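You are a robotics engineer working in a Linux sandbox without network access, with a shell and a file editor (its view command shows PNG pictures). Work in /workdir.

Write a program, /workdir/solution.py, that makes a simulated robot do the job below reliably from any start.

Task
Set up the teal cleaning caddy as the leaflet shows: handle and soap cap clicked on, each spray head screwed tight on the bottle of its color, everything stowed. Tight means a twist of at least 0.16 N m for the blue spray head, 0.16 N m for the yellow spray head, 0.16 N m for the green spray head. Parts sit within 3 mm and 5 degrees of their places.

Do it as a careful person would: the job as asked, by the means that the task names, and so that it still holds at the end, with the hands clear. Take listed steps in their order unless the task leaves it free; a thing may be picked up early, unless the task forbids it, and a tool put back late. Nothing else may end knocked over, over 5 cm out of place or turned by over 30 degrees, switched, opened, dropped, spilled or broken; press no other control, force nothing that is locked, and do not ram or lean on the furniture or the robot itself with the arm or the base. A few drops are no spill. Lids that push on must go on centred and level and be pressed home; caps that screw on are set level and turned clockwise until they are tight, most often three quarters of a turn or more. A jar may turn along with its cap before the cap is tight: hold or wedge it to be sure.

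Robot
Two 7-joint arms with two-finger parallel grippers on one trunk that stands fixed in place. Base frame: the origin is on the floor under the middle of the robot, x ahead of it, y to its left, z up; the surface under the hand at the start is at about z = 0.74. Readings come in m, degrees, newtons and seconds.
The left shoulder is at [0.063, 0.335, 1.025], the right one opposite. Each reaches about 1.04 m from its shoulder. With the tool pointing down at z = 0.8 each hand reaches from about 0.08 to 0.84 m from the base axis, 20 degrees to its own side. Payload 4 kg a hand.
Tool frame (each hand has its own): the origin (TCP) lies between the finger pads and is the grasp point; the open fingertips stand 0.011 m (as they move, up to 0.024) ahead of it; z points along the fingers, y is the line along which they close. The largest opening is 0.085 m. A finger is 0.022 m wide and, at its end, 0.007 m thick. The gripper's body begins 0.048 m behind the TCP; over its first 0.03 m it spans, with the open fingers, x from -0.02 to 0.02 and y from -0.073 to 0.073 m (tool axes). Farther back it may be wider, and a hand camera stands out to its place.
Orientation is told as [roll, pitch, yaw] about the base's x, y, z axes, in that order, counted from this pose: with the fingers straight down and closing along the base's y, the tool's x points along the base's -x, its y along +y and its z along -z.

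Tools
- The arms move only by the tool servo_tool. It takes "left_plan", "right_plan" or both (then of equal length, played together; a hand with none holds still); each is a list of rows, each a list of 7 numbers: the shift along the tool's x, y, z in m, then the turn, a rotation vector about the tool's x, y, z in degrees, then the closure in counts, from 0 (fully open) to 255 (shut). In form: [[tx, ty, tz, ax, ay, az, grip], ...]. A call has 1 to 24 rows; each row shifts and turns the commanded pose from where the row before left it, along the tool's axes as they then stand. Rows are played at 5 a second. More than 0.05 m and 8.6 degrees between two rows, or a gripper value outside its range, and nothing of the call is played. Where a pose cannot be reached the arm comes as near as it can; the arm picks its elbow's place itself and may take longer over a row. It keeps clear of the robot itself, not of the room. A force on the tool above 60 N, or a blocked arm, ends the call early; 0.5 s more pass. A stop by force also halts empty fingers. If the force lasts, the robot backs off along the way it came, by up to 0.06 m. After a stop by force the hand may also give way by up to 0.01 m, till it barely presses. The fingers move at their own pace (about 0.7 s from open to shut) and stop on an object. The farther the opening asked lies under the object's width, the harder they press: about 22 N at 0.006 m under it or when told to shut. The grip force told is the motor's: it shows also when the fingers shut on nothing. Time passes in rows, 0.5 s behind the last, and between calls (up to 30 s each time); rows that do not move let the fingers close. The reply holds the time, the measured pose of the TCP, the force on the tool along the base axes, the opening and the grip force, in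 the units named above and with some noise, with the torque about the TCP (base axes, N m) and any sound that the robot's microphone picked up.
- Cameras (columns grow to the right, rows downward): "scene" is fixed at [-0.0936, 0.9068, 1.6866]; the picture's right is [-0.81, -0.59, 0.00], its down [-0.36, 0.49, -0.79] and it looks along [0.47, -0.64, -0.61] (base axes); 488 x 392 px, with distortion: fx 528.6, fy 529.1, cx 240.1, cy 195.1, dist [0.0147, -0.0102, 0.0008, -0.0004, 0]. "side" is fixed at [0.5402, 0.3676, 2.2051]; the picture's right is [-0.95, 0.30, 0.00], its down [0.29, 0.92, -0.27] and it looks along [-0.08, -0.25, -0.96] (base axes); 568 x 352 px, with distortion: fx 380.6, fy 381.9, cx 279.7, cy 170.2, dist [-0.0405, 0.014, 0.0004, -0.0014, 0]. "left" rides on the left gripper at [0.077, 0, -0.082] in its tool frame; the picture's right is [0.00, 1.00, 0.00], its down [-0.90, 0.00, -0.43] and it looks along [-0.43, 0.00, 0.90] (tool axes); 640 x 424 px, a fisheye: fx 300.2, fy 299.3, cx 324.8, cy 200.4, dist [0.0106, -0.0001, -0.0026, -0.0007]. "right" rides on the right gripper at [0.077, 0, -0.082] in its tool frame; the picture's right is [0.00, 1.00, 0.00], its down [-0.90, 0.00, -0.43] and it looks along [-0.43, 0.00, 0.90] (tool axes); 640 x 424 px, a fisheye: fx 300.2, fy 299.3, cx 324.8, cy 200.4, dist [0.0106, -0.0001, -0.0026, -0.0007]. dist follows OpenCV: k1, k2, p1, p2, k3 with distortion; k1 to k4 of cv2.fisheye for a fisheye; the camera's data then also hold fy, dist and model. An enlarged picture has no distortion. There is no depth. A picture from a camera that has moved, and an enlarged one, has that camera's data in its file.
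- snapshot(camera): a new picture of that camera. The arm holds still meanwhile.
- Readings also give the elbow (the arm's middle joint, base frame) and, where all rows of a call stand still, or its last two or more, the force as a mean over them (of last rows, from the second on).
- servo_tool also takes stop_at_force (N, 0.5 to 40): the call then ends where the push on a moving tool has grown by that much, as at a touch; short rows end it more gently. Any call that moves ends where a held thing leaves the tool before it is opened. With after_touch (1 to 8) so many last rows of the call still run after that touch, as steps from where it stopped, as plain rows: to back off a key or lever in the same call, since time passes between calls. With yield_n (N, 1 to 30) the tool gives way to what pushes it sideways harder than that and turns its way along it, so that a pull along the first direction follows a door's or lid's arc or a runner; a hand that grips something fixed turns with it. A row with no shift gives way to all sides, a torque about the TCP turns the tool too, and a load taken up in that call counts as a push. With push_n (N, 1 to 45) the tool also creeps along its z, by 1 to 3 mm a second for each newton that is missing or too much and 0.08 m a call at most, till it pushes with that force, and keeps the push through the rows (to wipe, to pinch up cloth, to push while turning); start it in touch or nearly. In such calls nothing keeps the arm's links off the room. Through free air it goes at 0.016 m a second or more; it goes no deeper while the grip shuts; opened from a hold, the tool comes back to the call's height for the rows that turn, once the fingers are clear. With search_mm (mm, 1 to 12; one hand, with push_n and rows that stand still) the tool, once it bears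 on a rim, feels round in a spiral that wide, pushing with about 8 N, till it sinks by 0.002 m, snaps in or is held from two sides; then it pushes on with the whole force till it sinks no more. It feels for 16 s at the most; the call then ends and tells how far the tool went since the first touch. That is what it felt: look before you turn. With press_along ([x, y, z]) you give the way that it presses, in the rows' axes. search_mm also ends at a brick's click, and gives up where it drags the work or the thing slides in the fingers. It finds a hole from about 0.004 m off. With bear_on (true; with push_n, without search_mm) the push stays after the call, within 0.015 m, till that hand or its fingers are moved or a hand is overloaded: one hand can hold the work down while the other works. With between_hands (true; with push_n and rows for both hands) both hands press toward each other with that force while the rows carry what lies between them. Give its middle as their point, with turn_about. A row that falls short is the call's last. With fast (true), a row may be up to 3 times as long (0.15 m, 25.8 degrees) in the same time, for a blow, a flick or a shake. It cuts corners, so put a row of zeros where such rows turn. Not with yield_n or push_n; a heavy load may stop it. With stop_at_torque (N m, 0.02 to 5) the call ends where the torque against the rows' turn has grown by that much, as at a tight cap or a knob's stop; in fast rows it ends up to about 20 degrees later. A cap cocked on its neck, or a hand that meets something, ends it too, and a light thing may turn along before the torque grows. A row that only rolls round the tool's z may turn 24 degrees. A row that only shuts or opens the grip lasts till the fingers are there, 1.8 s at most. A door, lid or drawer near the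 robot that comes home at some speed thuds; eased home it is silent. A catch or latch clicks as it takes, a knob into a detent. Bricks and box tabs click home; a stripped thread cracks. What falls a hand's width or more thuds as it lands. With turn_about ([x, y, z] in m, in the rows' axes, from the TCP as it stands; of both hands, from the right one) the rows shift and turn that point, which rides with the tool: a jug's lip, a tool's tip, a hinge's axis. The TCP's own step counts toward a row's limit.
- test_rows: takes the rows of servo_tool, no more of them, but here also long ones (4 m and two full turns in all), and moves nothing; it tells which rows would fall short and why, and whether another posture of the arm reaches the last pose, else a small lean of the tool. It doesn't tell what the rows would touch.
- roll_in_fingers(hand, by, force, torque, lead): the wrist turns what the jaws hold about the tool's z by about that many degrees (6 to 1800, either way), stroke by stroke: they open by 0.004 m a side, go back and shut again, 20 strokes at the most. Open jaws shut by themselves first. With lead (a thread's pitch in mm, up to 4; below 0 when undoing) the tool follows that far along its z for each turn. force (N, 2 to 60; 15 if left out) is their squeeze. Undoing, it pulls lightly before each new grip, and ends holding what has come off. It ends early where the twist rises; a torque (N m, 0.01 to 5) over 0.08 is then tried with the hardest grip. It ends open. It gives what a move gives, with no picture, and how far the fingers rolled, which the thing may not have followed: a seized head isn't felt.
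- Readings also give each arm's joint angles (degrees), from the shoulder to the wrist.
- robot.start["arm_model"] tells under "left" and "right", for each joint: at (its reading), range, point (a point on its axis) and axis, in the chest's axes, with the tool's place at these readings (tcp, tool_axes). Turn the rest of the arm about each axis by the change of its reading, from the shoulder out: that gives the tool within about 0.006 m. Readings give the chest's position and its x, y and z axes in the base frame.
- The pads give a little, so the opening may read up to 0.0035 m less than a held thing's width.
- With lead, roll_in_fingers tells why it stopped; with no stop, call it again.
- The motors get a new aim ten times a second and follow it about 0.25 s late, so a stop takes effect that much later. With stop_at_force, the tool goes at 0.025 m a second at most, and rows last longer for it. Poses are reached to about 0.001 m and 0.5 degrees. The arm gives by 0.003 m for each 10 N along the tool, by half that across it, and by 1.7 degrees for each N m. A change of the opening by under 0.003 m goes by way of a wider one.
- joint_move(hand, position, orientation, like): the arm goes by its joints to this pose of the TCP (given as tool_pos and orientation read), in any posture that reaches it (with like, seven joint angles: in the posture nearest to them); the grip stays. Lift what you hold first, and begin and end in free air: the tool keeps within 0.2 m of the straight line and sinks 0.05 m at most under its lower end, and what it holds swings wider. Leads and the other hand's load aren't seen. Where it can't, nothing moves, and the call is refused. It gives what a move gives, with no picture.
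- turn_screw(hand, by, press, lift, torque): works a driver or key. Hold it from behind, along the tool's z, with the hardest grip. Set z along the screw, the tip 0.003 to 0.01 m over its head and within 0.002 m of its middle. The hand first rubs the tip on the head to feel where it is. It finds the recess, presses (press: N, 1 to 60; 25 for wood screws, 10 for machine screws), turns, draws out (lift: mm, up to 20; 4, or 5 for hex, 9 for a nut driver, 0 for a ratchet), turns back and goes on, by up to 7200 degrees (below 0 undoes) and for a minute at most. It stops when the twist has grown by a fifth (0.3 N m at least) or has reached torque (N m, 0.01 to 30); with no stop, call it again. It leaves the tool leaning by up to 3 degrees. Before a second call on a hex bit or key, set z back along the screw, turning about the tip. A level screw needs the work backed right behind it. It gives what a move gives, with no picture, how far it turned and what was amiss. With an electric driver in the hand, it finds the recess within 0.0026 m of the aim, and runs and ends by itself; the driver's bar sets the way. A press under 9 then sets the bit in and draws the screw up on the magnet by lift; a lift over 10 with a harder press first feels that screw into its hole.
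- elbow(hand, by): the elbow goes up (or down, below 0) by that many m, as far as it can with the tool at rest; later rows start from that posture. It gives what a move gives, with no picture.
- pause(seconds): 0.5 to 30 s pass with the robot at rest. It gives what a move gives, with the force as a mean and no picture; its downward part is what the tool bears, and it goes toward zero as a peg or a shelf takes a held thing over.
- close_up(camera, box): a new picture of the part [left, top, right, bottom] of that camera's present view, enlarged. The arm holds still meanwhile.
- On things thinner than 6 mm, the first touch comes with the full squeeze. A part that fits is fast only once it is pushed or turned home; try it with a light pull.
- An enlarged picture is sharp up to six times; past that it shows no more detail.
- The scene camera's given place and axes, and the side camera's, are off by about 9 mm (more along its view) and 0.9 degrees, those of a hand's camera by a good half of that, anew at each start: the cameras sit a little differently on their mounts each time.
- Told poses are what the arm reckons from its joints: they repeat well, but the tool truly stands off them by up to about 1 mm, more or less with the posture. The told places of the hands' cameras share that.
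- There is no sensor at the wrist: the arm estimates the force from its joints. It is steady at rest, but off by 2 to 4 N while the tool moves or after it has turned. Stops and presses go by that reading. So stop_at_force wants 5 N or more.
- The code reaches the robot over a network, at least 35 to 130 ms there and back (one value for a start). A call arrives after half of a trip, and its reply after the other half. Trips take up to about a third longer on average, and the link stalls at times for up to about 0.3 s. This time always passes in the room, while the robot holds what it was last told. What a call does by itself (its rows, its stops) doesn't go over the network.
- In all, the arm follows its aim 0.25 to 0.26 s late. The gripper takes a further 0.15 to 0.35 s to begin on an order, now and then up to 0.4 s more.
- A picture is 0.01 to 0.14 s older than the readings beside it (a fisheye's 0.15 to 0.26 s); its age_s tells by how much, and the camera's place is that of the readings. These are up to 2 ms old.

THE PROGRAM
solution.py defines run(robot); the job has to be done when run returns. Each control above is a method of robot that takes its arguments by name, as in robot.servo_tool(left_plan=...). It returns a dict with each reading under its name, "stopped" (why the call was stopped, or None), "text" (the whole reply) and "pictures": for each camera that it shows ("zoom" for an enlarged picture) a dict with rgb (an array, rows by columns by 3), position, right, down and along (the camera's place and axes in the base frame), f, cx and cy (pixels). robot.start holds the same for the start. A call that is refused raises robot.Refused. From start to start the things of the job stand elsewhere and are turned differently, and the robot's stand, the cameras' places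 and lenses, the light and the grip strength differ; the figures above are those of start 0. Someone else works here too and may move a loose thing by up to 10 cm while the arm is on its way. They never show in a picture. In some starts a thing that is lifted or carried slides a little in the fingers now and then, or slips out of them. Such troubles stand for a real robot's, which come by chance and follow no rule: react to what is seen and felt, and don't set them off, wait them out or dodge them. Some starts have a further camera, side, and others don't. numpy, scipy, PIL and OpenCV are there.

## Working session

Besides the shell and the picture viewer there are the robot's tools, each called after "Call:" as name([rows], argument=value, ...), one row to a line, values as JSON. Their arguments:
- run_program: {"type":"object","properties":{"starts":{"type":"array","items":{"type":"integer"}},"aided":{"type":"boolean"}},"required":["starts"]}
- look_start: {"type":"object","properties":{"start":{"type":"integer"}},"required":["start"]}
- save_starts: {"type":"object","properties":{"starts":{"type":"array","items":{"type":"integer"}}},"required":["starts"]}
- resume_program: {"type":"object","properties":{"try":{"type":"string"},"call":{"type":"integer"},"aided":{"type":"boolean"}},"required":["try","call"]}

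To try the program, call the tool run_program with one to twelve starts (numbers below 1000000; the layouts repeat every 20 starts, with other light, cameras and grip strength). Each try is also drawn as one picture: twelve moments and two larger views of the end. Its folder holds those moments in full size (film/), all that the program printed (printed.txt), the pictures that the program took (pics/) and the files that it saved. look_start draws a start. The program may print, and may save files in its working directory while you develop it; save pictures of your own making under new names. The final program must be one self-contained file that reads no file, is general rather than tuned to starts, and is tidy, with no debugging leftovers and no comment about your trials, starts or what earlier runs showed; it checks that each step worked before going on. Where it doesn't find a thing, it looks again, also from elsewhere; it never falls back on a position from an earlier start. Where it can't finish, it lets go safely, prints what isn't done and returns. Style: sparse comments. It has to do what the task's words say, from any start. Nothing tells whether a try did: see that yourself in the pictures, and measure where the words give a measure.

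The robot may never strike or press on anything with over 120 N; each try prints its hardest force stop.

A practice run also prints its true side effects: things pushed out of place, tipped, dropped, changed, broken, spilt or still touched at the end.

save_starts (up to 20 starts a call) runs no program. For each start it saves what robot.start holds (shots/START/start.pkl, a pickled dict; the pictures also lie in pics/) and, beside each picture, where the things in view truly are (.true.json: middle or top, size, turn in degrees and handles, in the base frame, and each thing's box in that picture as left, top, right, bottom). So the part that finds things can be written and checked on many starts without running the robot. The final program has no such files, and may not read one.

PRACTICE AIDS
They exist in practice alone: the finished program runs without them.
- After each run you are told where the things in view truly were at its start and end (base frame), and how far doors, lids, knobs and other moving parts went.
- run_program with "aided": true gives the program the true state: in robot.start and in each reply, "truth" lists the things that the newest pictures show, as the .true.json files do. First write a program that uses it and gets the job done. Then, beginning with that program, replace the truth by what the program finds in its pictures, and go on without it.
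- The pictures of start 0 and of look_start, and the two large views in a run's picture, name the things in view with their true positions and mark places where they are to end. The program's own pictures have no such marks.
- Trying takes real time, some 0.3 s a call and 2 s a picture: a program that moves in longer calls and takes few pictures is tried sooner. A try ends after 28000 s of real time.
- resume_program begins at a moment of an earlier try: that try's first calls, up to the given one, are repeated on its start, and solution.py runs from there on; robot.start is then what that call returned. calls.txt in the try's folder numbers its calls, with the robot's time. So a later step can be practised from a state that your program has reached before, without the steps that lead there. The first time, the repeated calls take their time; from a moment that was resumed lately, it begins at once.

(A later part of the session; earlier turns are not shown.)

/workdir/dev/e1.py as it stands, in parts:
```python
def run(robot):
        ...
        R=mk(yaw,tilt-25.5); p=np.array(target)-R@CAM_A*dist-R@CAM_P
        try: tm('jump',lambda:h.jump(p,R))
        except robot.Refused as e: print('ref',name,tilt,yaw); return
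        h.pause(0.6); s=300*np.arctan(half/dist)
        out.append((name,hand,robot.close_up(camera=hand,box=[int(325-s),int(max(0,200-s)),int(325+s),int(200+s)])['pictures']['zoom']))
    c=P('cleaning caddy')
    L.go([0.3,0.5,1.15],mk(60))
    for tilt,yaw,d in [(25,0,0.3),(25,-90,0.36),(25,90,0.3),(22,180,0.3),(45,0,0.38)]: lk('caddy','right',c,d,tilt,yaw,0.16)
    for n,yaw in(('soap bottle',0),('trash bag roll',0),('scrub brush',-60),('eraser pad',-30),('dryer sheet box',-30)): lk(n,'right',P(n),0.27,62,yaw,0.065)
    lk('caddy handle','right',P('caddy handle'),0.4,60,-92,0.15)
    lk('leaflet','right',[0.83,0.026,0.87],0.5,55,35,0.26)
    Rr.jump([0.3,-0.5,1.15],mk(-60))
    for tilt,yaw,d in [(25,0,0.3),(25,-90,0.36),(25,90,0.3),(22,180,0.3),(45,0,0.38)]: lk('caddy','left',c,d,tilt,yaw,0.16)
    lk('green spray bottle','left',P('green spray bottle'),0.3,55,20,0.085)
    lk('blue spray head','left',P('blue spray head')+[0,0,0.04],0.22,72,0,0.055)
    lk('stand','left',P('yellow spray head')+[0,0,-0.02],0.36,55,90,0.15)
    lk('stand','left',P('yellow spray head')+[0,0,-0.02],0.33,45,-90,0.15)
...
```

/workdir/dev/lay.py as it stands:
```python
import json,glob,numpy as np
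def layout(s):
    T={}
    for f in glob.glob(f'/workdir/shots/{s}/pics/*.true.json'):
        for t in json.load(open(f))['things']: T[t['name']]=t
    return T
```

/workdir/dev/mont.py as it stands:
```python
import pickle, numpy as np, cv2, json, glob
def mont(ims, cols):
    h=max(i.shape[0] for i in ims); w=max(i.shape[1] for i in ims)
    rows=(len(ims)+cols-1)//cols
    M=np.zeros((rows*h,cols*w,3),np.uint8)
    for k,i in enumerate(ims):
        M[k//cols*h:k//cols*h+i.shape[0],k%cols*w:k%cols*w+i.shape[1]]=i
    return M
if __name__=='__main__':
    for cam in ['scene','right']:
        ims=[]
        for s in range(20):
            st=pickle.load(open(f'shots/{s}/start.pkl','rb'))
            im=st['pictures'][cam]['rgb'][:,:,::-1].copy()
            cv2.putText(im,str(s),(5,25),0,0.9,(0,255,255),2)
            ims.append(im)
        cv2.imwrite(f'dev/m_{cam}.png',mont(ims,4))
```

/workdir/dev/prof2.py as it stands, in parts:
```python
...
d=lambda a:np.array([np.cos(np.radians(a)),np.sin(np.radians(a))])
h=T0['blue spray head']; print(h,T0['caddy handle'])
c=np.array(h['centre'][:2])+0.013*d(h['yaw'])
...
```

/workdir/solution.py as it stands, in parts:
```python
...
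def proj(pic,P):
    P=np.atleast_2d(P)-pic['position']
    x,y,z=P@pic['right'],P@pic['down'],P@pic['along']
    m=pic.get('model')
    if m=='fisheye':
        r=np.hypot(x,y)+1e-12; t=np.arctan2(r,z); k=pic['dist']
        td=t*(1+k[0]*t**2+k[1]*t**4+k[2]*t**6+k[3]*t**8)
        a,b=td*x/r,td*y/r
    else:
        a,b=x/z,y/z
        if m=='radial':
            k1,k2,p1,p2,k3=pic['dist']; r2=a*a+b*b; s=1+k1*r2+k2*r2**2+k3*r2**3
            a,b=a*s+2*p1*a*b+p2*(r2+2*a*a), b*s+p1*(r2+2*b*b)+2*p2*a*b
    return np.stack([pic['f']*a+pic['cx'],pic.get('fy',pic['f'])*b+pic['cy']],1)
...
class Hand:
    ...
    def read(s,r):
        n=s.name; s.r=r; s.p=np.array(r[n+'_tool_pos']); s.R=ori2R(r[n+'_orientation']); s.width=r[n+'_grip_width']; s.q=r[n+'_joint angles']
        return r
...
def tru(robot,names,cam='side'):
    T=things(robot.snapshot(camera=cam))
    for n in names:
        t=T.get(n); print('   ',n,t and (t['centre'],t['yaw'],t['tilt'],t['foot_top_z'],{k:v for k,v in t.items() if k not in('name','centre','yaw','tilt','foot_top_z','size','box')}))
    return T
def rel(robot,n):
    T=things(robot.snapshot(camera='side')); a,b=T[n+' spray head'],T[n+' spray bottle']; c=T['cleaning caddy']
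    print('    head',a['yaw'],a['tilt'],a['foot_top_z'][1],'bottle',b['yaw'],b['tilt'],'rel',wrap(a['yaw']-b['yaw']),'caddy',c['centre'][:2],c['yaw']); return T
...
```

```bash
cd /workdir
mkdir -p src && cat > src/a_shapes.py <<'E'
"""Sets up the cleaning caddy as its leaflet shows.

Everything on the table is modelled as a few convex, coloured pieces. The same models serve to find
things in the hand cameras' pictures, to measure them, and to keep the hands and their loads clear.
"""
import functools
import itertools

import cv2
import numpy as np
from scipy.spatial import ConvexHull
from scipy.spatial.transform import Rotation

TABLE = 0.74
UP = np.array([0.0, 0.0, 1.0])
norm, inv = np.linalg.norm, np.linalg.inv


# ---------------------------------------------------------------- poses (4 x 4, metres and degrees)

def frame(position=(0, 0, 0), turn=(0, 0, 0)):
    pose = np.eye(4)
    pose[:3, :3] = Rotation.from_rotvec(turn, degrees=True).as_matrix()
    pose[:3, 3] = position
    return pose


def spin(angle):
    return frame(turn=(0, 0, angle))


def raised(pose, by):
    return frame(UP * by) @ pose


def turned(pose, turn, about):
    return frame(about, turn) @ frame(-np.asarray(about)) @ pose


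def carry(pose, points):
    return points @ pose[:3, :3].T + pose[:3, 3]


def turn_of(pose):
    return Rotation.from_matrix(pose[:3, :3]).as_rotvec(degrees=True)


def yaw_of(pose):
    return np.degrees(np.arctan2(pose[1, 0], pose[0, 0]))


def unit(v):
    return v / (norm(v, axis=-1, keepdims=True) + 1e-12)


def angle_between(a, b):
    return np.degrees(np.arccos(np.clip(unit(a) @ unit(b), -1, 1)))


def wrap(angle):
    return (angle + 180) % 360 - 180


DOWN = frame(turn=(0, 180, 0))


# ---------------------------------------------------------------- shapes (given in mm)

def lathe(*rings, at=(0, 0), sides=28):
    around = np.linspace(0, 2 * np.pi, sides, endpoint=False)
    return [(at[0] + r * np.cos(a), at[1] + r * np.sin(a), z) for z, r in rings for a in around]


def block(x, y, z, bevel=0):
    spans = [(-s, s) if np.isscalar(s) else s for s in (x, y, z)]
    inset = [[(lo + bevel * (i != k), hi - bevel * (i != k)) for i, (lo, hi) in enumerate(spans)] for k in range(3)]
    return list({corner for box in inset for corner in itertools.product(*box)})


def plate(half, *outline):
    return [(x, y, z) for x, z in outline for y in (-half, half)]


def mirrored(corners, axis=0):
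    return [tuple(-v if i == axis else v for i, v in enumerate(c)) for c in corners]


class Piece:
    """A convex piece. A rough one hides and blocks things, but its outline isn't measured."""

    def __init__(self, colour, corners, rough=False):
        self.colour, self.rough = colour, rough
        self.corners = np.array(corners, float) / 1000
        self.hull = ConvexHull(self.corners)
        planes = np.unique(self.hull.equations.round(7), axis=0)
        self.normals, self.offsets = planes[:, :3], planes[:, 3]
        self.low, self.high = self.corners.min(0), self.corners.max(0)

    def distance(self, points):
        return (points @ self.normals.T + self.offsets).max(1)

    def hit(self, origin, rays):
        slope = rays @ self.normals.T
        with np.errstate(divide="ignore", invalid="ignore"):
            along = -(self.normals @ origin + self.offsets) / slope
        enter = np.where(slope < 0, along, 0).max(1)
        leave = np.where(slope > 0, along, np.inf).min(1)
        return np.where(enter < leave, enter, np.inf)

    def scatter(self, spacing, rng):
        facets = self.corners[self.hull.simplices]
        area = norm(np.cross(facets[:, 1] - facets[:, 0], facets[:, 2] - facets[:, 0]), axis=1) / 2
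        pick = rng.choice(len(area), int(area.sum() / spacing ** 2) + 8, p=area / area.sum())
        return np.einsum("ij,ijk->ik", rng.dirichlet([1, 1, 1], len(pick)), facets[pick]), self.hull.equations[pick, :3]


class Shape:
    """Pieces, and points spread over their outside. Marks are dark openings in a level face."""

    def __init__(self, *pieces, spacing=0.004, marks=None):
        self.pieces, self.marks = pieces, marks
        self.corners = np.concatenate([p.corners for p in pieces])
        self.middle = (self.corners.min(0) + self.corners.max(0)) / 2
        self.radius = norm(self.corners - self.middle, axis=1).max()
        self.top = self.corners[:, 2].max()
        rng = np.random.default_rng(0)
        points, normals = zip(*[p.scatter(spacing, rng) for p in pieces])
        owner = np.concatenate([np.full(len(p), i) for i, p in enumerate(points)])
        points, normals = np.concatenate(points), np.concatenate(normals)
        outside = rng.permutation(np.flatnonzero(self.distance(points + 0.001 * normals) > 0.0003))
        self.points, self.normals, self.owner = points[outside], normals[outside], owner[outside]
        self.skin = np.concatenate([self.points, self.corners])

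    def distance(self, points):
        return np.min([p.distance(points) for p in self.pieces], axis=0)


ROUND_WELLS = {"blue bottle": (-82, 47, 28), "yellow bottle": (0, 47, 28), "green bottle": (82, 47, 28),
               "soap": (16, -50, 19.5), "bag roll": (63, -50, 18.5), "brush": (108, -50, 15.5)}
SQUARE_WELLS = {"dryer box": (-90, -50, 36.5, 16.5), "eraser": (-30, -50, 13.5, 26.5), "handle": (0, 0, 131, 3.4)}
DECK, FLOOR = 0.040, 0.004


def well_rims():
    """Points on the wells' rims, and the way from each into its well."""
    points, inward = [], []
    for x, y, r in ROUND_WELLS.values():
        for a in np.linspace(0, 2 * np.pi, int(r * 1.4), endpoint=False):
            points.append((x + r * np.cos(a), y + r * np.sin(a)))
            inward.append((-np.cos(a), -np.sin(a), 0))
    for x, y, w, h in SQUARE_WELLS.values():
        for nx, ny in ((0, 1), (0, -1), (1, 0), (-1, 0)):
            for t in np.linspace(-0.85, 0.85, int((w if ny else h) / 3.5)):
                points.append((x + w * (nx + abs(ny) * t), y + h * (ny + abs(nx) * t)))
                inward.append((-nx, -ny, 0))
    return np.c_[np.array(points) / 1000, np.full(len(points), DECK)], np.array(inward)


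def caddy_shape():
    side, end = block(127, (86, 90), (0, 60), 0.8), block((131, 135), 82, (0, 60), 0.8)
    posts = [Piece("teal", lathe((0, 4), (60, 4), at=(x, y), sides=8), True) for x in (-129, 129) for y in (-84, 84)]
    walls = [Piece("teal", c) for c in (side, mirrored(side, 1), end, mirrored(end))]
    return Shape(*walls, *posts, Piece("teal", block(132, 87, (0, 39.9))), spacing=0.008, marks=well_rims())


def handle_shape():
    foot = plate(2, (129, 0), (131, 5), (131, 57), (128, 61), (75, 98))
    neck = plate(2, (75, 98), (69, 106), (67, 116))
    post = plate(2, (44, 116), (67, 116), (62, 148), (58, 156), (48, 161), (44, 161))
    return Shape(Piece("teal", foot + mirrored(foot)), Piece("teal", neck + mirrored(neck)), Piece("teal", post),
                 Piece("teal", mirrored(post)), Piece("teal", block(48, 7, (141, 161), 2.5)), spacing=0.006)


def bottle_shape(colour):
    return Shape(Piece("white", lathe((0, 24), (2, 26), (35, 26))), Piece(colour, lathe((35, 26.3), (49, 26.3))),
                 Piece("white", lathe((49, 26.3), (70, 26.3))), Piece(colour, lathe((70, 26.3), (84, 26.3))),
                 Piece("white", lathe((84, 26), (92, 26), (100, 23.5), (118, 13.5))),
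                 Piece("white", lathe((118, 13.5), (136, 13.5))))


def head_shape(colour):
    """The origin is the middle of the collar's lower rim; the nozzle points along -x."""
    hood = plate(9.7, (-41, 38), (-41, 55), (-38, 57.5), (3, 61), (24, 58.5), (27, 55), (26, 51), (14, 35), (-16, 35))
    return Shape(Piece(colour, lathe((0, 17), (17, 17), (19, 15))),
                 Piece(colour, plate(9.7, (-13, 19), (13, 19), (14, 35), (-16, 35))), Piece(colour, hood),
                 Piece("white", block((-53, -41), 6.5, (40, 53), 1.5)),
                 Piece("white", plate(5.5, (-34, 37), (-25, 37), (-29, 10), (-39, -12), (-43, -11)), True),
                 Piece("tube", lathe((0, 2), sides=6) + lathe((-100, 2), at=(-6, 0), sides=6), True))


def stand_shape():
    post = block(15, (109, 125), (0, 120))
    return Shape(*[Piece("wood", c, True) for c in (block(45, 125, (0, 8)), block(20, 125, (112, 119.5)), post,
                                                    mirrored(post, 1))], spacing=0.012)


def leaflet_shape():
    board = [(x, y + d, z) for x in (-210, 210) for y, z in ((-96, 1), (0, 265)) for d in (0, 3)]
    return Shape(Piece("white", board), spacing=0.02)


COLOURS = ("blue", "yellow", "green")
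SHAPES = {
    "caddy": caddy_shape(),
    "leaflet": leaflet_shape(),
    "handle": handle_shape(),
    **{f"{c} head": head_shape(c) for c in COLOURS},
    **{f"{c} bottle": bottle_shape(c) for c in COLOURS},
    "dryer box": Shape(Piece("purple", block(35, 15, (0, 100), 0.4))),
    "soap": Shape(Piece("orange", lathe((0, 16), (2, 18), (29, 18))), Piece("cream", lathe((29, 18.3), (69, 18.3))),
                  Piece("orange", lathe((69, 18), (76, 18), (81, 16), (90, 9))),
                  Piece("orange", lathe((90, 9), (101, 9), (102, 8)))),
    "bag roll": Shape(Piece("black", lathe((0, 14.5), (2.5, 17), (31, 17))),
                      Piece("white", lathe((31, 17.3), (62, 17.3))),
                      Piece("black", lathe((62, 17), (92.5, 17), (95, 14.5)))),
    "eraser": Shape(Piece("white", block(12, 25, (0, 95), 1.7))),
    "brush": Shape(Piece("wood", lathe((0, 12.5), (2, 14), (38, 14), (52, 11))),
                   Piece("wood", lathe((52, 11), (66, 17), (76, 17))),
                   Piece("bristle", lathe((76, 15), (98, 17.2)))),
    "soap cap": Shape(Piece("brown", lathe((0, 13), (18.5, 13), (20, 11.5))), spacing=0.0025),
    "stand": stand_shape(),
    "holder": Shape(Piece("wood", block(80, 32, (0, 5.5)), True), Piece("wood", block(80, 14, (0, 36)), True),
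                    spacing=0.012),
}


def finger_reach(width):
    """How far the fingertips stand ahead of the TCP."""
    return np.sqrt(0.0575 ** 2 - (width / 2 - 0.0055) ** 2) - 0.033


@functools.lru_cache(maxsize=None)
def gripper_shape(opening):
    """The hand in its tool frame, open by that many mm."""
    h, tip = opening / 2, 1000 * finger_reach(opening / 1000)
    pad = [(x, y, tip - back) for y in (h, h + 7.3) for w, back in ((8.5, 0), (10.3, 0.8), (11, 2.5), (11, 37.5))
           for x in (-w, w)]
    back = block(7, (h + 7, h + 7.5), (tip - 6, tip - 5)) + block(7, (h + 3, h + 17), (tip - 38, tip - 37))
    knuckle = block(14, (h + 1, h + 18), (tip - 40, tip - 38)) + block(10, (h + 22, h + 32), (tip - 56, tip - 45))
    link = block(20, (h + 2, h + 14), (tip - 50, tip - 39)) + block(20, (7, 20), (-82, -72))
    outer = block(10, (h + 20, h + 32), (tip - 56, tip - 50)) + block(10, (30, 62 + h / 7), (-92, -62 - h / 2))
    finger = [(pad, False), (back, True), (knuckle, True), (link, True), (outer, True)]
    body = [block(20, 38, (-80, -63)) + block(37, 42, (-140, -85)), lathe((-140, 46), (-340, 46), sides=10),
            block((78, 104), 19, (-116, -86)), block((40, 85), 14, (-150, -110))]
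    return Shape(*[Piece("black", c, rough) for corners, rough in finger for c in (corners, mirrored(corners, 1))],
                 *[Piece("black", c, True) for c in body], spacing=0.007)


class Thing:
    def __init__(self, name, pose, shape=None):
        self.name, self.pose, self.shape = name, pose, shape or SHAPES[name]

    @property
    def place(self):
        return self.pose[:3, 3]

    @property
    def middle(self):
        return carry(self.pose, self.shape.middle)

    @property
    def tilt(self):
        return angle_between(self.pose[:3, 2], UP)


def cast(origin, targets, things):
    """The first piece on each ray from origin through targets, with its distance and its thing."""
    rays = unit(targets - origin)
    depth = np.full(len(rays), np.inf)
    pieces, owners = np.full(len(rays), None), np.full(len(rays), None)
    for thing in things:
        to = thing.middle - origin
        near = np.flatnonzero(norm(to - np.maximum(rays @ to, 0)[:, None] * rays, axis=1) < thing.shape.radius)
        if len(near):
            start, local = carry(inv(thing.pose), origin), rays[near] @ thing.pose[:3, :3]
            for piece in thing.shape.pieces:
                along = piece.hit(start, local)
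                first = along < depth[near]
                depth[near[first]], pieces[near[first]], owners[near[first]] = along[first], piece, thing
    return depth, pieces, owners


def clearance(points, things, enough):
    """The least distance from the points to the things and to the table, up to enough."""
    least = min(enough, points[:, 2].min() - TABLE)
    for thing in things:
        near = points[norm(points - thing.middle, axis=1) < thing.shape.radius + enough]
        if len(near):
            near = carry(inv(thing.pose), near)
            for piece in thing.shape.pieces:
                close = near[((near > piece.low - enough) & (near < piece.high + enough)).all(1)]
                if len(close):
                    least = min(least, piece.distance(close).min())
    return least
E
cat > src/b_vision.py <<'E'


# ---------------------------------------------------------------- pictures

class View:
    """One picture of a hand's camera. The mount is the camera's correction, in the tool frame."""

    def __init__(self, picture, hand):
        self.lens, self.hand, self.tool = picture, hand, hand.pose.copy()
        told = np.eye(4)
        told[:3] = np.array([picture[k] for k in ("right", "down", "along", "position")]).T
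        self.told = inv(self.tool) @ told
        self.gripper = Thing("gripper", self.tool, gripper_shape(round(hand.width * 1000)))
        self.image = cv2.GaussianBlur(picture["rgb"].astype(np.float32), (0, 0), 0.7)
        self.error = np.eye(4)
        self.maps = {}
        x, y = np.meshgrid(np.arange(0.35, 0.8, 0.012), np.arange(-0.6, 0.6, 0.012))
        spots = self.project(np.c_[x.ravel(), y.ravel(), np.full(x.size, TABLE)])
        seen = np.log(self.sample(self.image, spots[self.framed(spots)]) + 10)
        table = np.median(seen, axis=0)
        for spread in (0.5, 0.25):
            table = np.median(seen[np.argsort(norm(seen - table, axis=1))[:int(len(seen) * spread) + 1]], axis=0)
        self.table = np.exp(table)
        self.tone = (np.log(self.image + 10) - table) @ TONE_AXES.T

    @property
    def camera(self):
        return self.tool @ self.hand.mount @ self.told

    def project(self, points):
        local = carry(inv(self.camera).astype(points.dtype), points)
        x, y, z = local[..., 0], local[..., 1], local[..., 2]
        r = np.hypot(x, y) + 1e-9
        angle = np.arctan2(r, z)
        a2 = np.minimum(angle * angle, 2)
        k1, k2, k3, k4 = map(float, self.lens["dist"])
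        scale = angle * (1 + a2 * (k1 + a2 * (k2 + a2 * (k3 + a2 * k4)))) / r
        return np.stack([self.lens["f"] * scale * x + self.lens["cx"], self.lens["fy"] * scale * y + self.lens["cy"]], -1)

    def framed(self, spots, margin=2):
        height, width = self.image.shape[:2]
        return ((spots > margin) & (spots < (width - 1 - margin, height - 1 - margin))).all(-1)

    @staticmethod
    def sample(image, spots):
        grid = spots.astype(np.float32).reshape(len(spots), -1, 2)
        values = cv2.remap(image, grid[..., 0], grid[..., 1], cv2.INTER_LINEAR, borderMode=cv2.BORDER_REPLICATE)
        return values.reshape(spots.shape[:-1] + image.shape[2:])

    def likeness(self, colour):
        """For each pixel, how well it has that colour, from 0 to 1."""
        if colour not in self.maps:
            low, high = np.array(TONES[colour], np.float32).T
            off = np.maximum(low - self.tone, self.tone - high).clip(0) / TONE_SLACK
            self.maps[colour] = np.exp(-0.5 * (off * off).sum(-1)).astype(np.float32)
        return self.maps[colour]

    def covered(self, things):
        mask = np.zeros(self.image.shape[:2], np.uint8)
        eye = self.camera
        for thing in [self.gripper, *things]:
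            for i, piece in enumerate(thing.shape.pieces):
                points = carry(thing.pose, np.r_[piece.corners, thing.shape.points[thing.shape.owner == i]])
                points = points[unit(points - eye[:3, 3]) @ eye[:3, 2] > 0.25]
                if len(points) > 2:
                    cv2.fillConvexPoly(mask, cv2.convexHull(self.project(points).round().astype(np.int32)), 1)
        return cv2.dilate(mask, np.ones((3, 3), np.uint8)).astype(bool)


def outline(view, thing, others):
    """Points on the thing's visible colour edges, the way out of each, and the colour within."""
    eye = view.camera[:3, 3]
    scene = [thing, *others] + ([] if thing is view.gripper else [view.gripper])
    points, outward, sources = [], [], []
    for piece in thing.shape.pieces:
        corners = carry(thing.pose, piece.corners)
        ahead = unit(corners.mean(0) - eye)
        rays = corners - eye
        if piece.rough or (rays @ ahead).min() < 0.01:
            continue
        across = unit(np.cross(ahead, (0.31, 0.53, 0.79)))
        flat = rays @ np.c_[across, np.cross(ahead, across)] / (rays @ ahead)[:, None]
        ring = cv2.convexHull(flat.astype(np.float32), returnPoints=False).ravel()
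        ring = np.r_[ring, ring[0]]
        run = np.r_[0, np.cumsum(norm(np.diff(flat[ring], axis=0), axis=1))]
        at = np.arange(0.003, run[-1], max(2.5 / view.lens["f"], run[-1] / 120))
        i = np.searchsorted(run, at) - 1
        a, b = corners[ring[i]], corners[ring[i + 1]]
        p = a + (b - a) * ((at - run[i]) / (run[i + 1] - run[i]))[:, None]
        n = unit(np.cross(b - a, p - eye))
        points.append(p)
        outward.append(n * np.sign(((p - corners.mean(0)) * n).sum(1))[:, None])
        sources += [piece] * len(p)
    if not points:
        return np.zeros((0, 3)), np.zeros((0, 3)), np.array([])
    points, outward = np.concatenate(points), np.concatenate(outward)
    step = outward * (1.2 / view.lens["f"] * norm(points - eye, axis=1))[:, None]
    _, hits, _ = cast(eye, np.r_[points - step, points + 1.5 * step], scene)
    keep = np.array([within is own and (beyond is None or beyond.colour != own.colour)
                     for own, within, beyond in zip(sources, hits, hits[len(points):])])
    points, outward, colours = points[keep], outward[keep], np.array([s.colour for s in sources])[keep]
    if thing.shape.marks:
        rim, inward = carry(thing.pose, thing.shape.marks[0]), thing.shape.marks[1] @ thing.pose[:3, :3].T
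        depth, _, owners = cast(eye, np.r_[rim - 0.001 * inward, rim + 0.002 * inward], scene)
        free = ((owners == thing) & (depth > np.tile(norm(rim - eye, axis=1), 2) - 0.003)).reshape(2, -1).all(0)
        keep = free & ((unit(eye - rim) * inward).sum(1) < 0.03)
        points = np.r_[points, rim[keep]]
        outward = np.r_[outward, unit(np.cross(np.cross(rim - eye, inward), rim - eye))[keep] * 0 +
                        side_of(rim[keep] - eye, np.cross(inward[keep], thing.pose[:3, 2]), inward[keep])]
        colours = np.r_[colours, ["teal"] * keep.sum()]
    return points, outward, colours


def side_of(rays, tangents, toward):
    n = unit(np.cross(rays, tangents))
    return n * np.sign((n * toward).sum(1))[:, None]


def edges(view, thing, others, span):
    """Seeks the outline's edges within span pixels. Gives the points, how many pixels each edge lies
    outside its point, how clear it is, and the pixels that it moves for each metre of the point."""
    points, outward, colours = outline(view, thing, others)
    spots = view.project(points)
    keep = view.framed(spots, 4)
    if keep.sum() < 8:
        return np.zeros((0, 3)), np.zeros(0), np.zeros(0), np.zeros((0, 3))
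    points, outward, colours, spots = points[keep], outward[keep], colours[keep], spots[keep]
    tangent = unit(view.project(points + 1e-5 * np.cross(outward, unit(points - view.camera[:3, 3]))) - spots)
    across = tangent[:, ::-1] * (1, -1)
    gain = ((view.project(points + 1e-5 * outward) - spots) * across).sum(1) / 1e-5
    across *= np.sign(gain)[:, None]
    steps = np.arange(-span - 4, span + 4.1, 0.5)
    lines = spots[:, None] + steps[:, None] * across[:, None]
    shades = sum(view.sample(view.image, lines + t * tangent[:, None]) for t in (-0.8, 0, 0.8)) / 3 / view.table
    change = np.zeros(lines.shape[:2])
    change[:, 1:-1] = norm(shades[:, 2:] - shades[:, :-2], axis=2)
    fitting = np.zeros(lines.shape[:2])
    for colour in set(colours):
        fitting[colours == colour] = view.sample(view.likeness(colour), lines[colours == colour] - 2 * across[colours == colour, None])
    peak = (change >= np.roll(change, 1, 1)) & (change >= np.roll(change, -1, 1))
    clear = change ** 2 / (change ** 2 + 0.06 ** 2) * (0.25 + 0.75 * fitting)
    rows, centre = np.arange(len(points)), np.zeros(len(points))
    if span > 3:
        shifts = np.array([s for s in itertools.product(np.arange(-span, span + 0.1), repeat=2) if norm(s) <= span])
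        ridge = cv2.GaussianBlur(clear * peak * (1 + change), (9, 1), 2)
        votes = ridge[rows, np.rint(2 * (shifts @ across.T - steps[0])).astype(int)].mean(1)
        centre = across @ shifts[np.argmax(votes * (1 - 0.1 * (norm(shifts, axis=1) / span) ** 2))]
    apart = abs(steps - centre[:, None])
    merit = clear * peak * np.sqrt(change) * np.exp(-0.5 * (apart / min(span, 2.5)) ** 2) * (apart < 3.4)
    best = merit.argmax(1).clip(1, len(steps) - 2)
    a, b, c = (change[rows, best + k] for k in (-1, 0, 1))
    offsets = steps[best] + 0.25 * np.clip((a - c) / np.minimum(a - 2 * b + c, -1e-9), -1, 1)
    return points, offsets, clear[rows, best] * (merit[rows, best] > 0), outward * abs(gain)[:, None]
E
cat > dev/off.py <<'E'
"""offline helpers"""
import sys,pickle,glob,time,types
sys.path.insert(0,'/workdir/dev')
from mont import mont
from lay import layout
for _f in sorted(glob.glob('/workdir/src/[a-x]_*.py')): exec(compile(open(_f).read(),_f,'exec'))
TRUE={'caddy':'cleaning caddy','leaflet':'leaflet','handle':'caddy handle','dryer box':'dryer sheet box','soap':'soap bottle','bag roll':'trash bag roll','eraser':'eraser pad','brush':'scrub brush','soap cap':'soap cap','stand':'drying stand','holder':'slotted holder'}
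for _c in COLOURS: TRUE[_c+' head']=_c+' spray head'; TRUE[_c+' bottle']=_c+' spray bottle'
def true_things(T):
    out={}
    for n,k in TRUE.items():
        if k in T:
            t=T[k]; P=frame([*t['centre'][:2],t['foot_top_z'][0]],(0,0,t['yaw']+(90 if n=='holder' else 0)))
            if 'head' in n: P=P@frame((0.013,0,0.1))
            out[n]=Thing(n,P)
    return out
def pose_of(r,h):
    P=frame(r[h+'_tool_pos']); P[:3,:3]=Rotation.from_euler('xyz',r[h+'_orientation'],degrees=True).as_matrix(); return P@DOWN
def load(s):
    V,T=pickle.load(open(f'/workdir/runs/016_start{s}/views.pkl','rb')); T={**layout(s%20),**T}
    H={h:types.SimpleNamespace(name=h,mount=np.eye(4)) for h in('left','right')}; views=[]
    for h,pic,r in V:
        H[h].pose=pose_of(r,h); H[h].width=r[h+'_grip_width']; views.append(View(pic,H[h]))
    return views,true_things(T),H
STARTS=[20,21,22,23,24,25,27,28,29,31,32,36]
def draw(view,things,k=2,span=2,gamma=0.7):
    im=cv2.resize((255*(view.lens['rgb'][:,:,::-1]/255)**gamma).astype(np.uint8),None,fx=k,fy=k,interpolation=cv2.INTER_CUBIC)
    for t in [view.gripper,*things]:
        P,o,w,g=edges(view,t,[x for x in things if x is not t],span)
        for u,oo,ww in zip((view.project(P)+0.5)*k-0.5,o,w):
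            cv2.circle(im,tuple(u.round().astype(int)),0 if k<3 else 1,(0,255,0) if ww>0.3 and abs(oo)<0.8 else (0,0,255),-1)
    return im
E
```

```text
(no output)
```

```bash
cd /workdir && python3 - <<'E'
s=open('src/b_vision.py').read()
s=s.replace("""        outward = np.r_[outward, unit(np.cross(np.cross(rim - eye, inward), rim - eye))[keep] * 0 +
                        side_of(rim[keep] - eye, np.cross(inward[keep], thing.pose[:3, 2]), inward[keep])]
""","""        outward = np.r_[outward, side_of(rim - eye, np.cross(inward, thing.pose[:3, 2]), inward)[keep]]
""")
s=s.replace("""        n = unit(np.cross(b - a, p - eye))
        points.append(p)
        outward.append(n * np.sign(((p - corners.mean(0)) * n).sum(1))[:, None])
""","""        points.append(p)
        outward.append(side_of(p - eye, b - a, p - corners.mean(0)))
""")
s=s.replace("        self.error = np.eye(4)\n","")
s=s.replace("""class View:""","""TONE_AXES = np.array([[1 / 3, 1 / 3, 1 / 3], [1, -1, 0], [0, 1, -1]], np.float32)
TONE_SLACK = np.array([0.12, 0.04, 0.04], np.float32)
import collections
TONES = collections.defaultdict(lambda:[(-9,9)]*3, black=[(-9,-0.6),(-9,9),(-9,9)])


class View:""")
s+='''

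def adjust(views, loose, fixed, spans=(7, 3, 2, 2), hands=()):
    """Fits the models to the edges. loose maps each thing to a frame and how far it may shift (m) and turn
    (degrees) in it. The camera mounts of the given hands are fitted too, held by their finger pads."""
    frames = [pivot for pivot, _ in loose.values()]
    spread = np.concatenate([s for _, s in loose.values()] + [MOUNT_SLACK for _ in hands])
    total = np.zeros(len(spread))

    def levers(pivot, points, gain):
        return np.c_[gain @ pivot[:3, :3], np.radians(np.cross(points - pivot[:3, 3], gain) @ pivot[:3, :3])]

    for span in spans:
        rows, offsets, weights = [], [], []
        for view in views:
            for k, thing in enumerate([*loose, *([view.gripper] if hands else [])]):
                own = thing is view.gripper
                others = [] if own else [t for t in (*loose, *fixed) if t is not thing]
                points, offset, clear, gain = edges(view, thing, others, span * (3 if own and span > 3 else 1))
                row = np.zeros((len(points), len(total)))
                if not own:
                    row[:, 6 * k:6 * k + 6] = levers(frames[k], points, gain)
                if view.hand in hands:
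                    m = 6 * (len(loose) + hands.index(view.hand))
                    row[:, m:m + 6] = -levers(view.tool @ frame(CAMERA), points, gain)
                rows.append(row * spread)
                offsets.append(offset)
                weights.append(clear / (0.2 ** 2 * (len(points) + 30)))
        rows, offsets, weights = map(np.concatenate, (rows, offsets, weights))
        step = np.zeros(len(total))
        for scale in np.geomspace(2 * span, max(0.4, span / 5), 6):
            weighted = rows.T * (weights / (1 + ((offsets - rows @ step) / scale) ** 2))
            step = np.linalg.solve(weighted @ rows + np.eye(len(total)), weighted @ offsets - total)
        total += step
        moves = [frame(s[:3], s[3:]) for s in (step * spread).reshape(-1, 6)]
        for thing, pivot, move in zip(loose, frames, moves):
            thing.pose = pivot @ move @ inv(pivot) @ thing.pose
        for hand, move in zip(hands, moves[len(loose):]):
            hand.mount = frame(CAMERA) @ move @ frame(-CAMERA) @ hand.mount
'''
s=s.replace("TONE_AXES =","CAMERA = np.array([0.077, 0.0, -0.082])\nMOUNT_SLACK = (0.005, 0.005, 0.005, 0.4, 0.4, 0.4)\nTONE_AXES =",1)
open('src/b_vision.py','w').write(s)
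E
cat > dev/t1.py <<'E'
from off import *
cal={}
for s in STARTS:
    t0=time.time(); V,T,H=load(s); hands=list(H.values())
    adjust(V[:4],{},[],(8,4,3),hands)
    old={n:t.pose.copy() for n,t in T.items()}
    free=[t for n,t in T.items() if n not in('stand','holder','leaflet')]
    adjust(V,{t:(frame(t.place),(.003,.003,.0002,.01,.01,1)) for t in free},[t for t in T.values() if t not in free],(5,3,2),hands)
    print(s,'%.0fs'%(time.time()-t0),*[np.r_[(carry(h.mount,CAMERA)-CAMERA)*1000,turn_of(h.mount)].round(1) for h in hands],[int(np.round(1000*norm(t.place-old[t.name][:3,3]))) for t in free])
    cal[s]=({h.name:h.mount for h in hands},{n:t.pose for n,t in T.items()})
    if s==21: cv2.imwrite('dev/t.png',mont([draw(v,list(T.values()),k=2)[:, 140:1140] for v in V[2:]],2))
pickle.dump(cal,open('dev/cal.pkl','wb'))
E
export OMP_NUM_THREADS=1 OPENBLAS_NUM_THREADS=1; python3 dev/t1.py
```

```text
20 3s [-1.3  3.5 -0.4 -0.1 -0.3 -0.5] [ 1.2 -3.4 -6.6  0.1 -0.  -0.5] [1, 1, 1, 0, 1, 1, 1, 1, 2, 3, 1, 3, 2, 3]
21 3s [ 1.6  2.6 -2.4  0.  -0.3  0. ] [ 0.3  0.1  0.  -0.   0.2 -0. ] [1, 2, 1, 1, 3, 2, 2, 2, 0, 1, 1, 2, 1, 0]
22 3s [ 2.8  2.6 -0.2 -0.1  0.  -0.3] [-3.9 -9.7  1.6 -0.5 -0.3  0.2] [1, 1, 2, 2, 2, 1, 2, 2, 1, 3, 1, 2, 1, 3]
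23 3s [-0.8  1.   1.2  0.1 -0.3  0.3] [ 3.4  1.8 -1.5 -0.1 -0.5  0.3] [1, 2, 1, 1, 1, 1, 2, 1, 1, 5, 1, 2, 1, 1]
24 3s [ 2.9 -0.2 -2.9  0.1  0.2  0.4] [-4.6  3.2  5.9  0.2 -0.8 -0.3] [2, 1, 1, 1, 1, 2, 2, 1, 1, 4, 1, 2, 1, 2]
25 3s [-9.4  2.  10.9  0.1  0.5  0.2] [ 0.  -0.5  7.  -0.4 -0.3  0.5] [0, 1, 1, 1, 0, 1, 0, 1, 2, 1, 1, 5, 1, 3]
27 3s [-6.6 -0.   5.6 -0.1 -0.  -0.2] [-5.1  0.7  8.  -0.2 -0.2  0.2] [2, 2, 2, 1, 2, 3, 1, 3, 2, 2, 2, 2, 2, 1]
28 3s [-4.3  0.5  5.1  0.3 -1.  -0.2] [-0.6 -2.5 -1.6  0.2  0.2 -0.4] [1, 1, 0, 1, 1, 1, 0, 0, 0, 1, 1, 2, 2, 2]
29 4s [-1.2  4.3  0.  -0.2 -0.6 -0.3] [-2.3 -1.6  3.6 -0.2 -0.4  0.6] [0, 2, 2, 1, 1, 2, 1, 0, 1, 1, 0, 0, 0, 1]
31 3s [-0.5  2.7 -2.4 -0.3 -0.4  0.2] [ 1.8  1.  -1.2  0.1 -0.1 -0.2] [0, 1, 1, 1, 1, 1, 1, 1, 1, 4, 1, 1, 1, 3]
32 3s [ 3.8 -7.5 -1.7  0.  -0.1 -0.2] [ 2.1  3.  -1.6 -0.1  0.  -0.2] [0, 1, 1, 1, 1, 2, 1, 1, 1, 3, 1, 4, 1, 0]
36 3s [ 6.2  1.8  1.1 -0.5 -0.3  0.2] [ 1.6 -2.3  3.7  1.1 -0.3  0. ] [0, 1, 1, 0, 1, 3, 0, 0, 1, 4, 1, 2, 1, 1]
```

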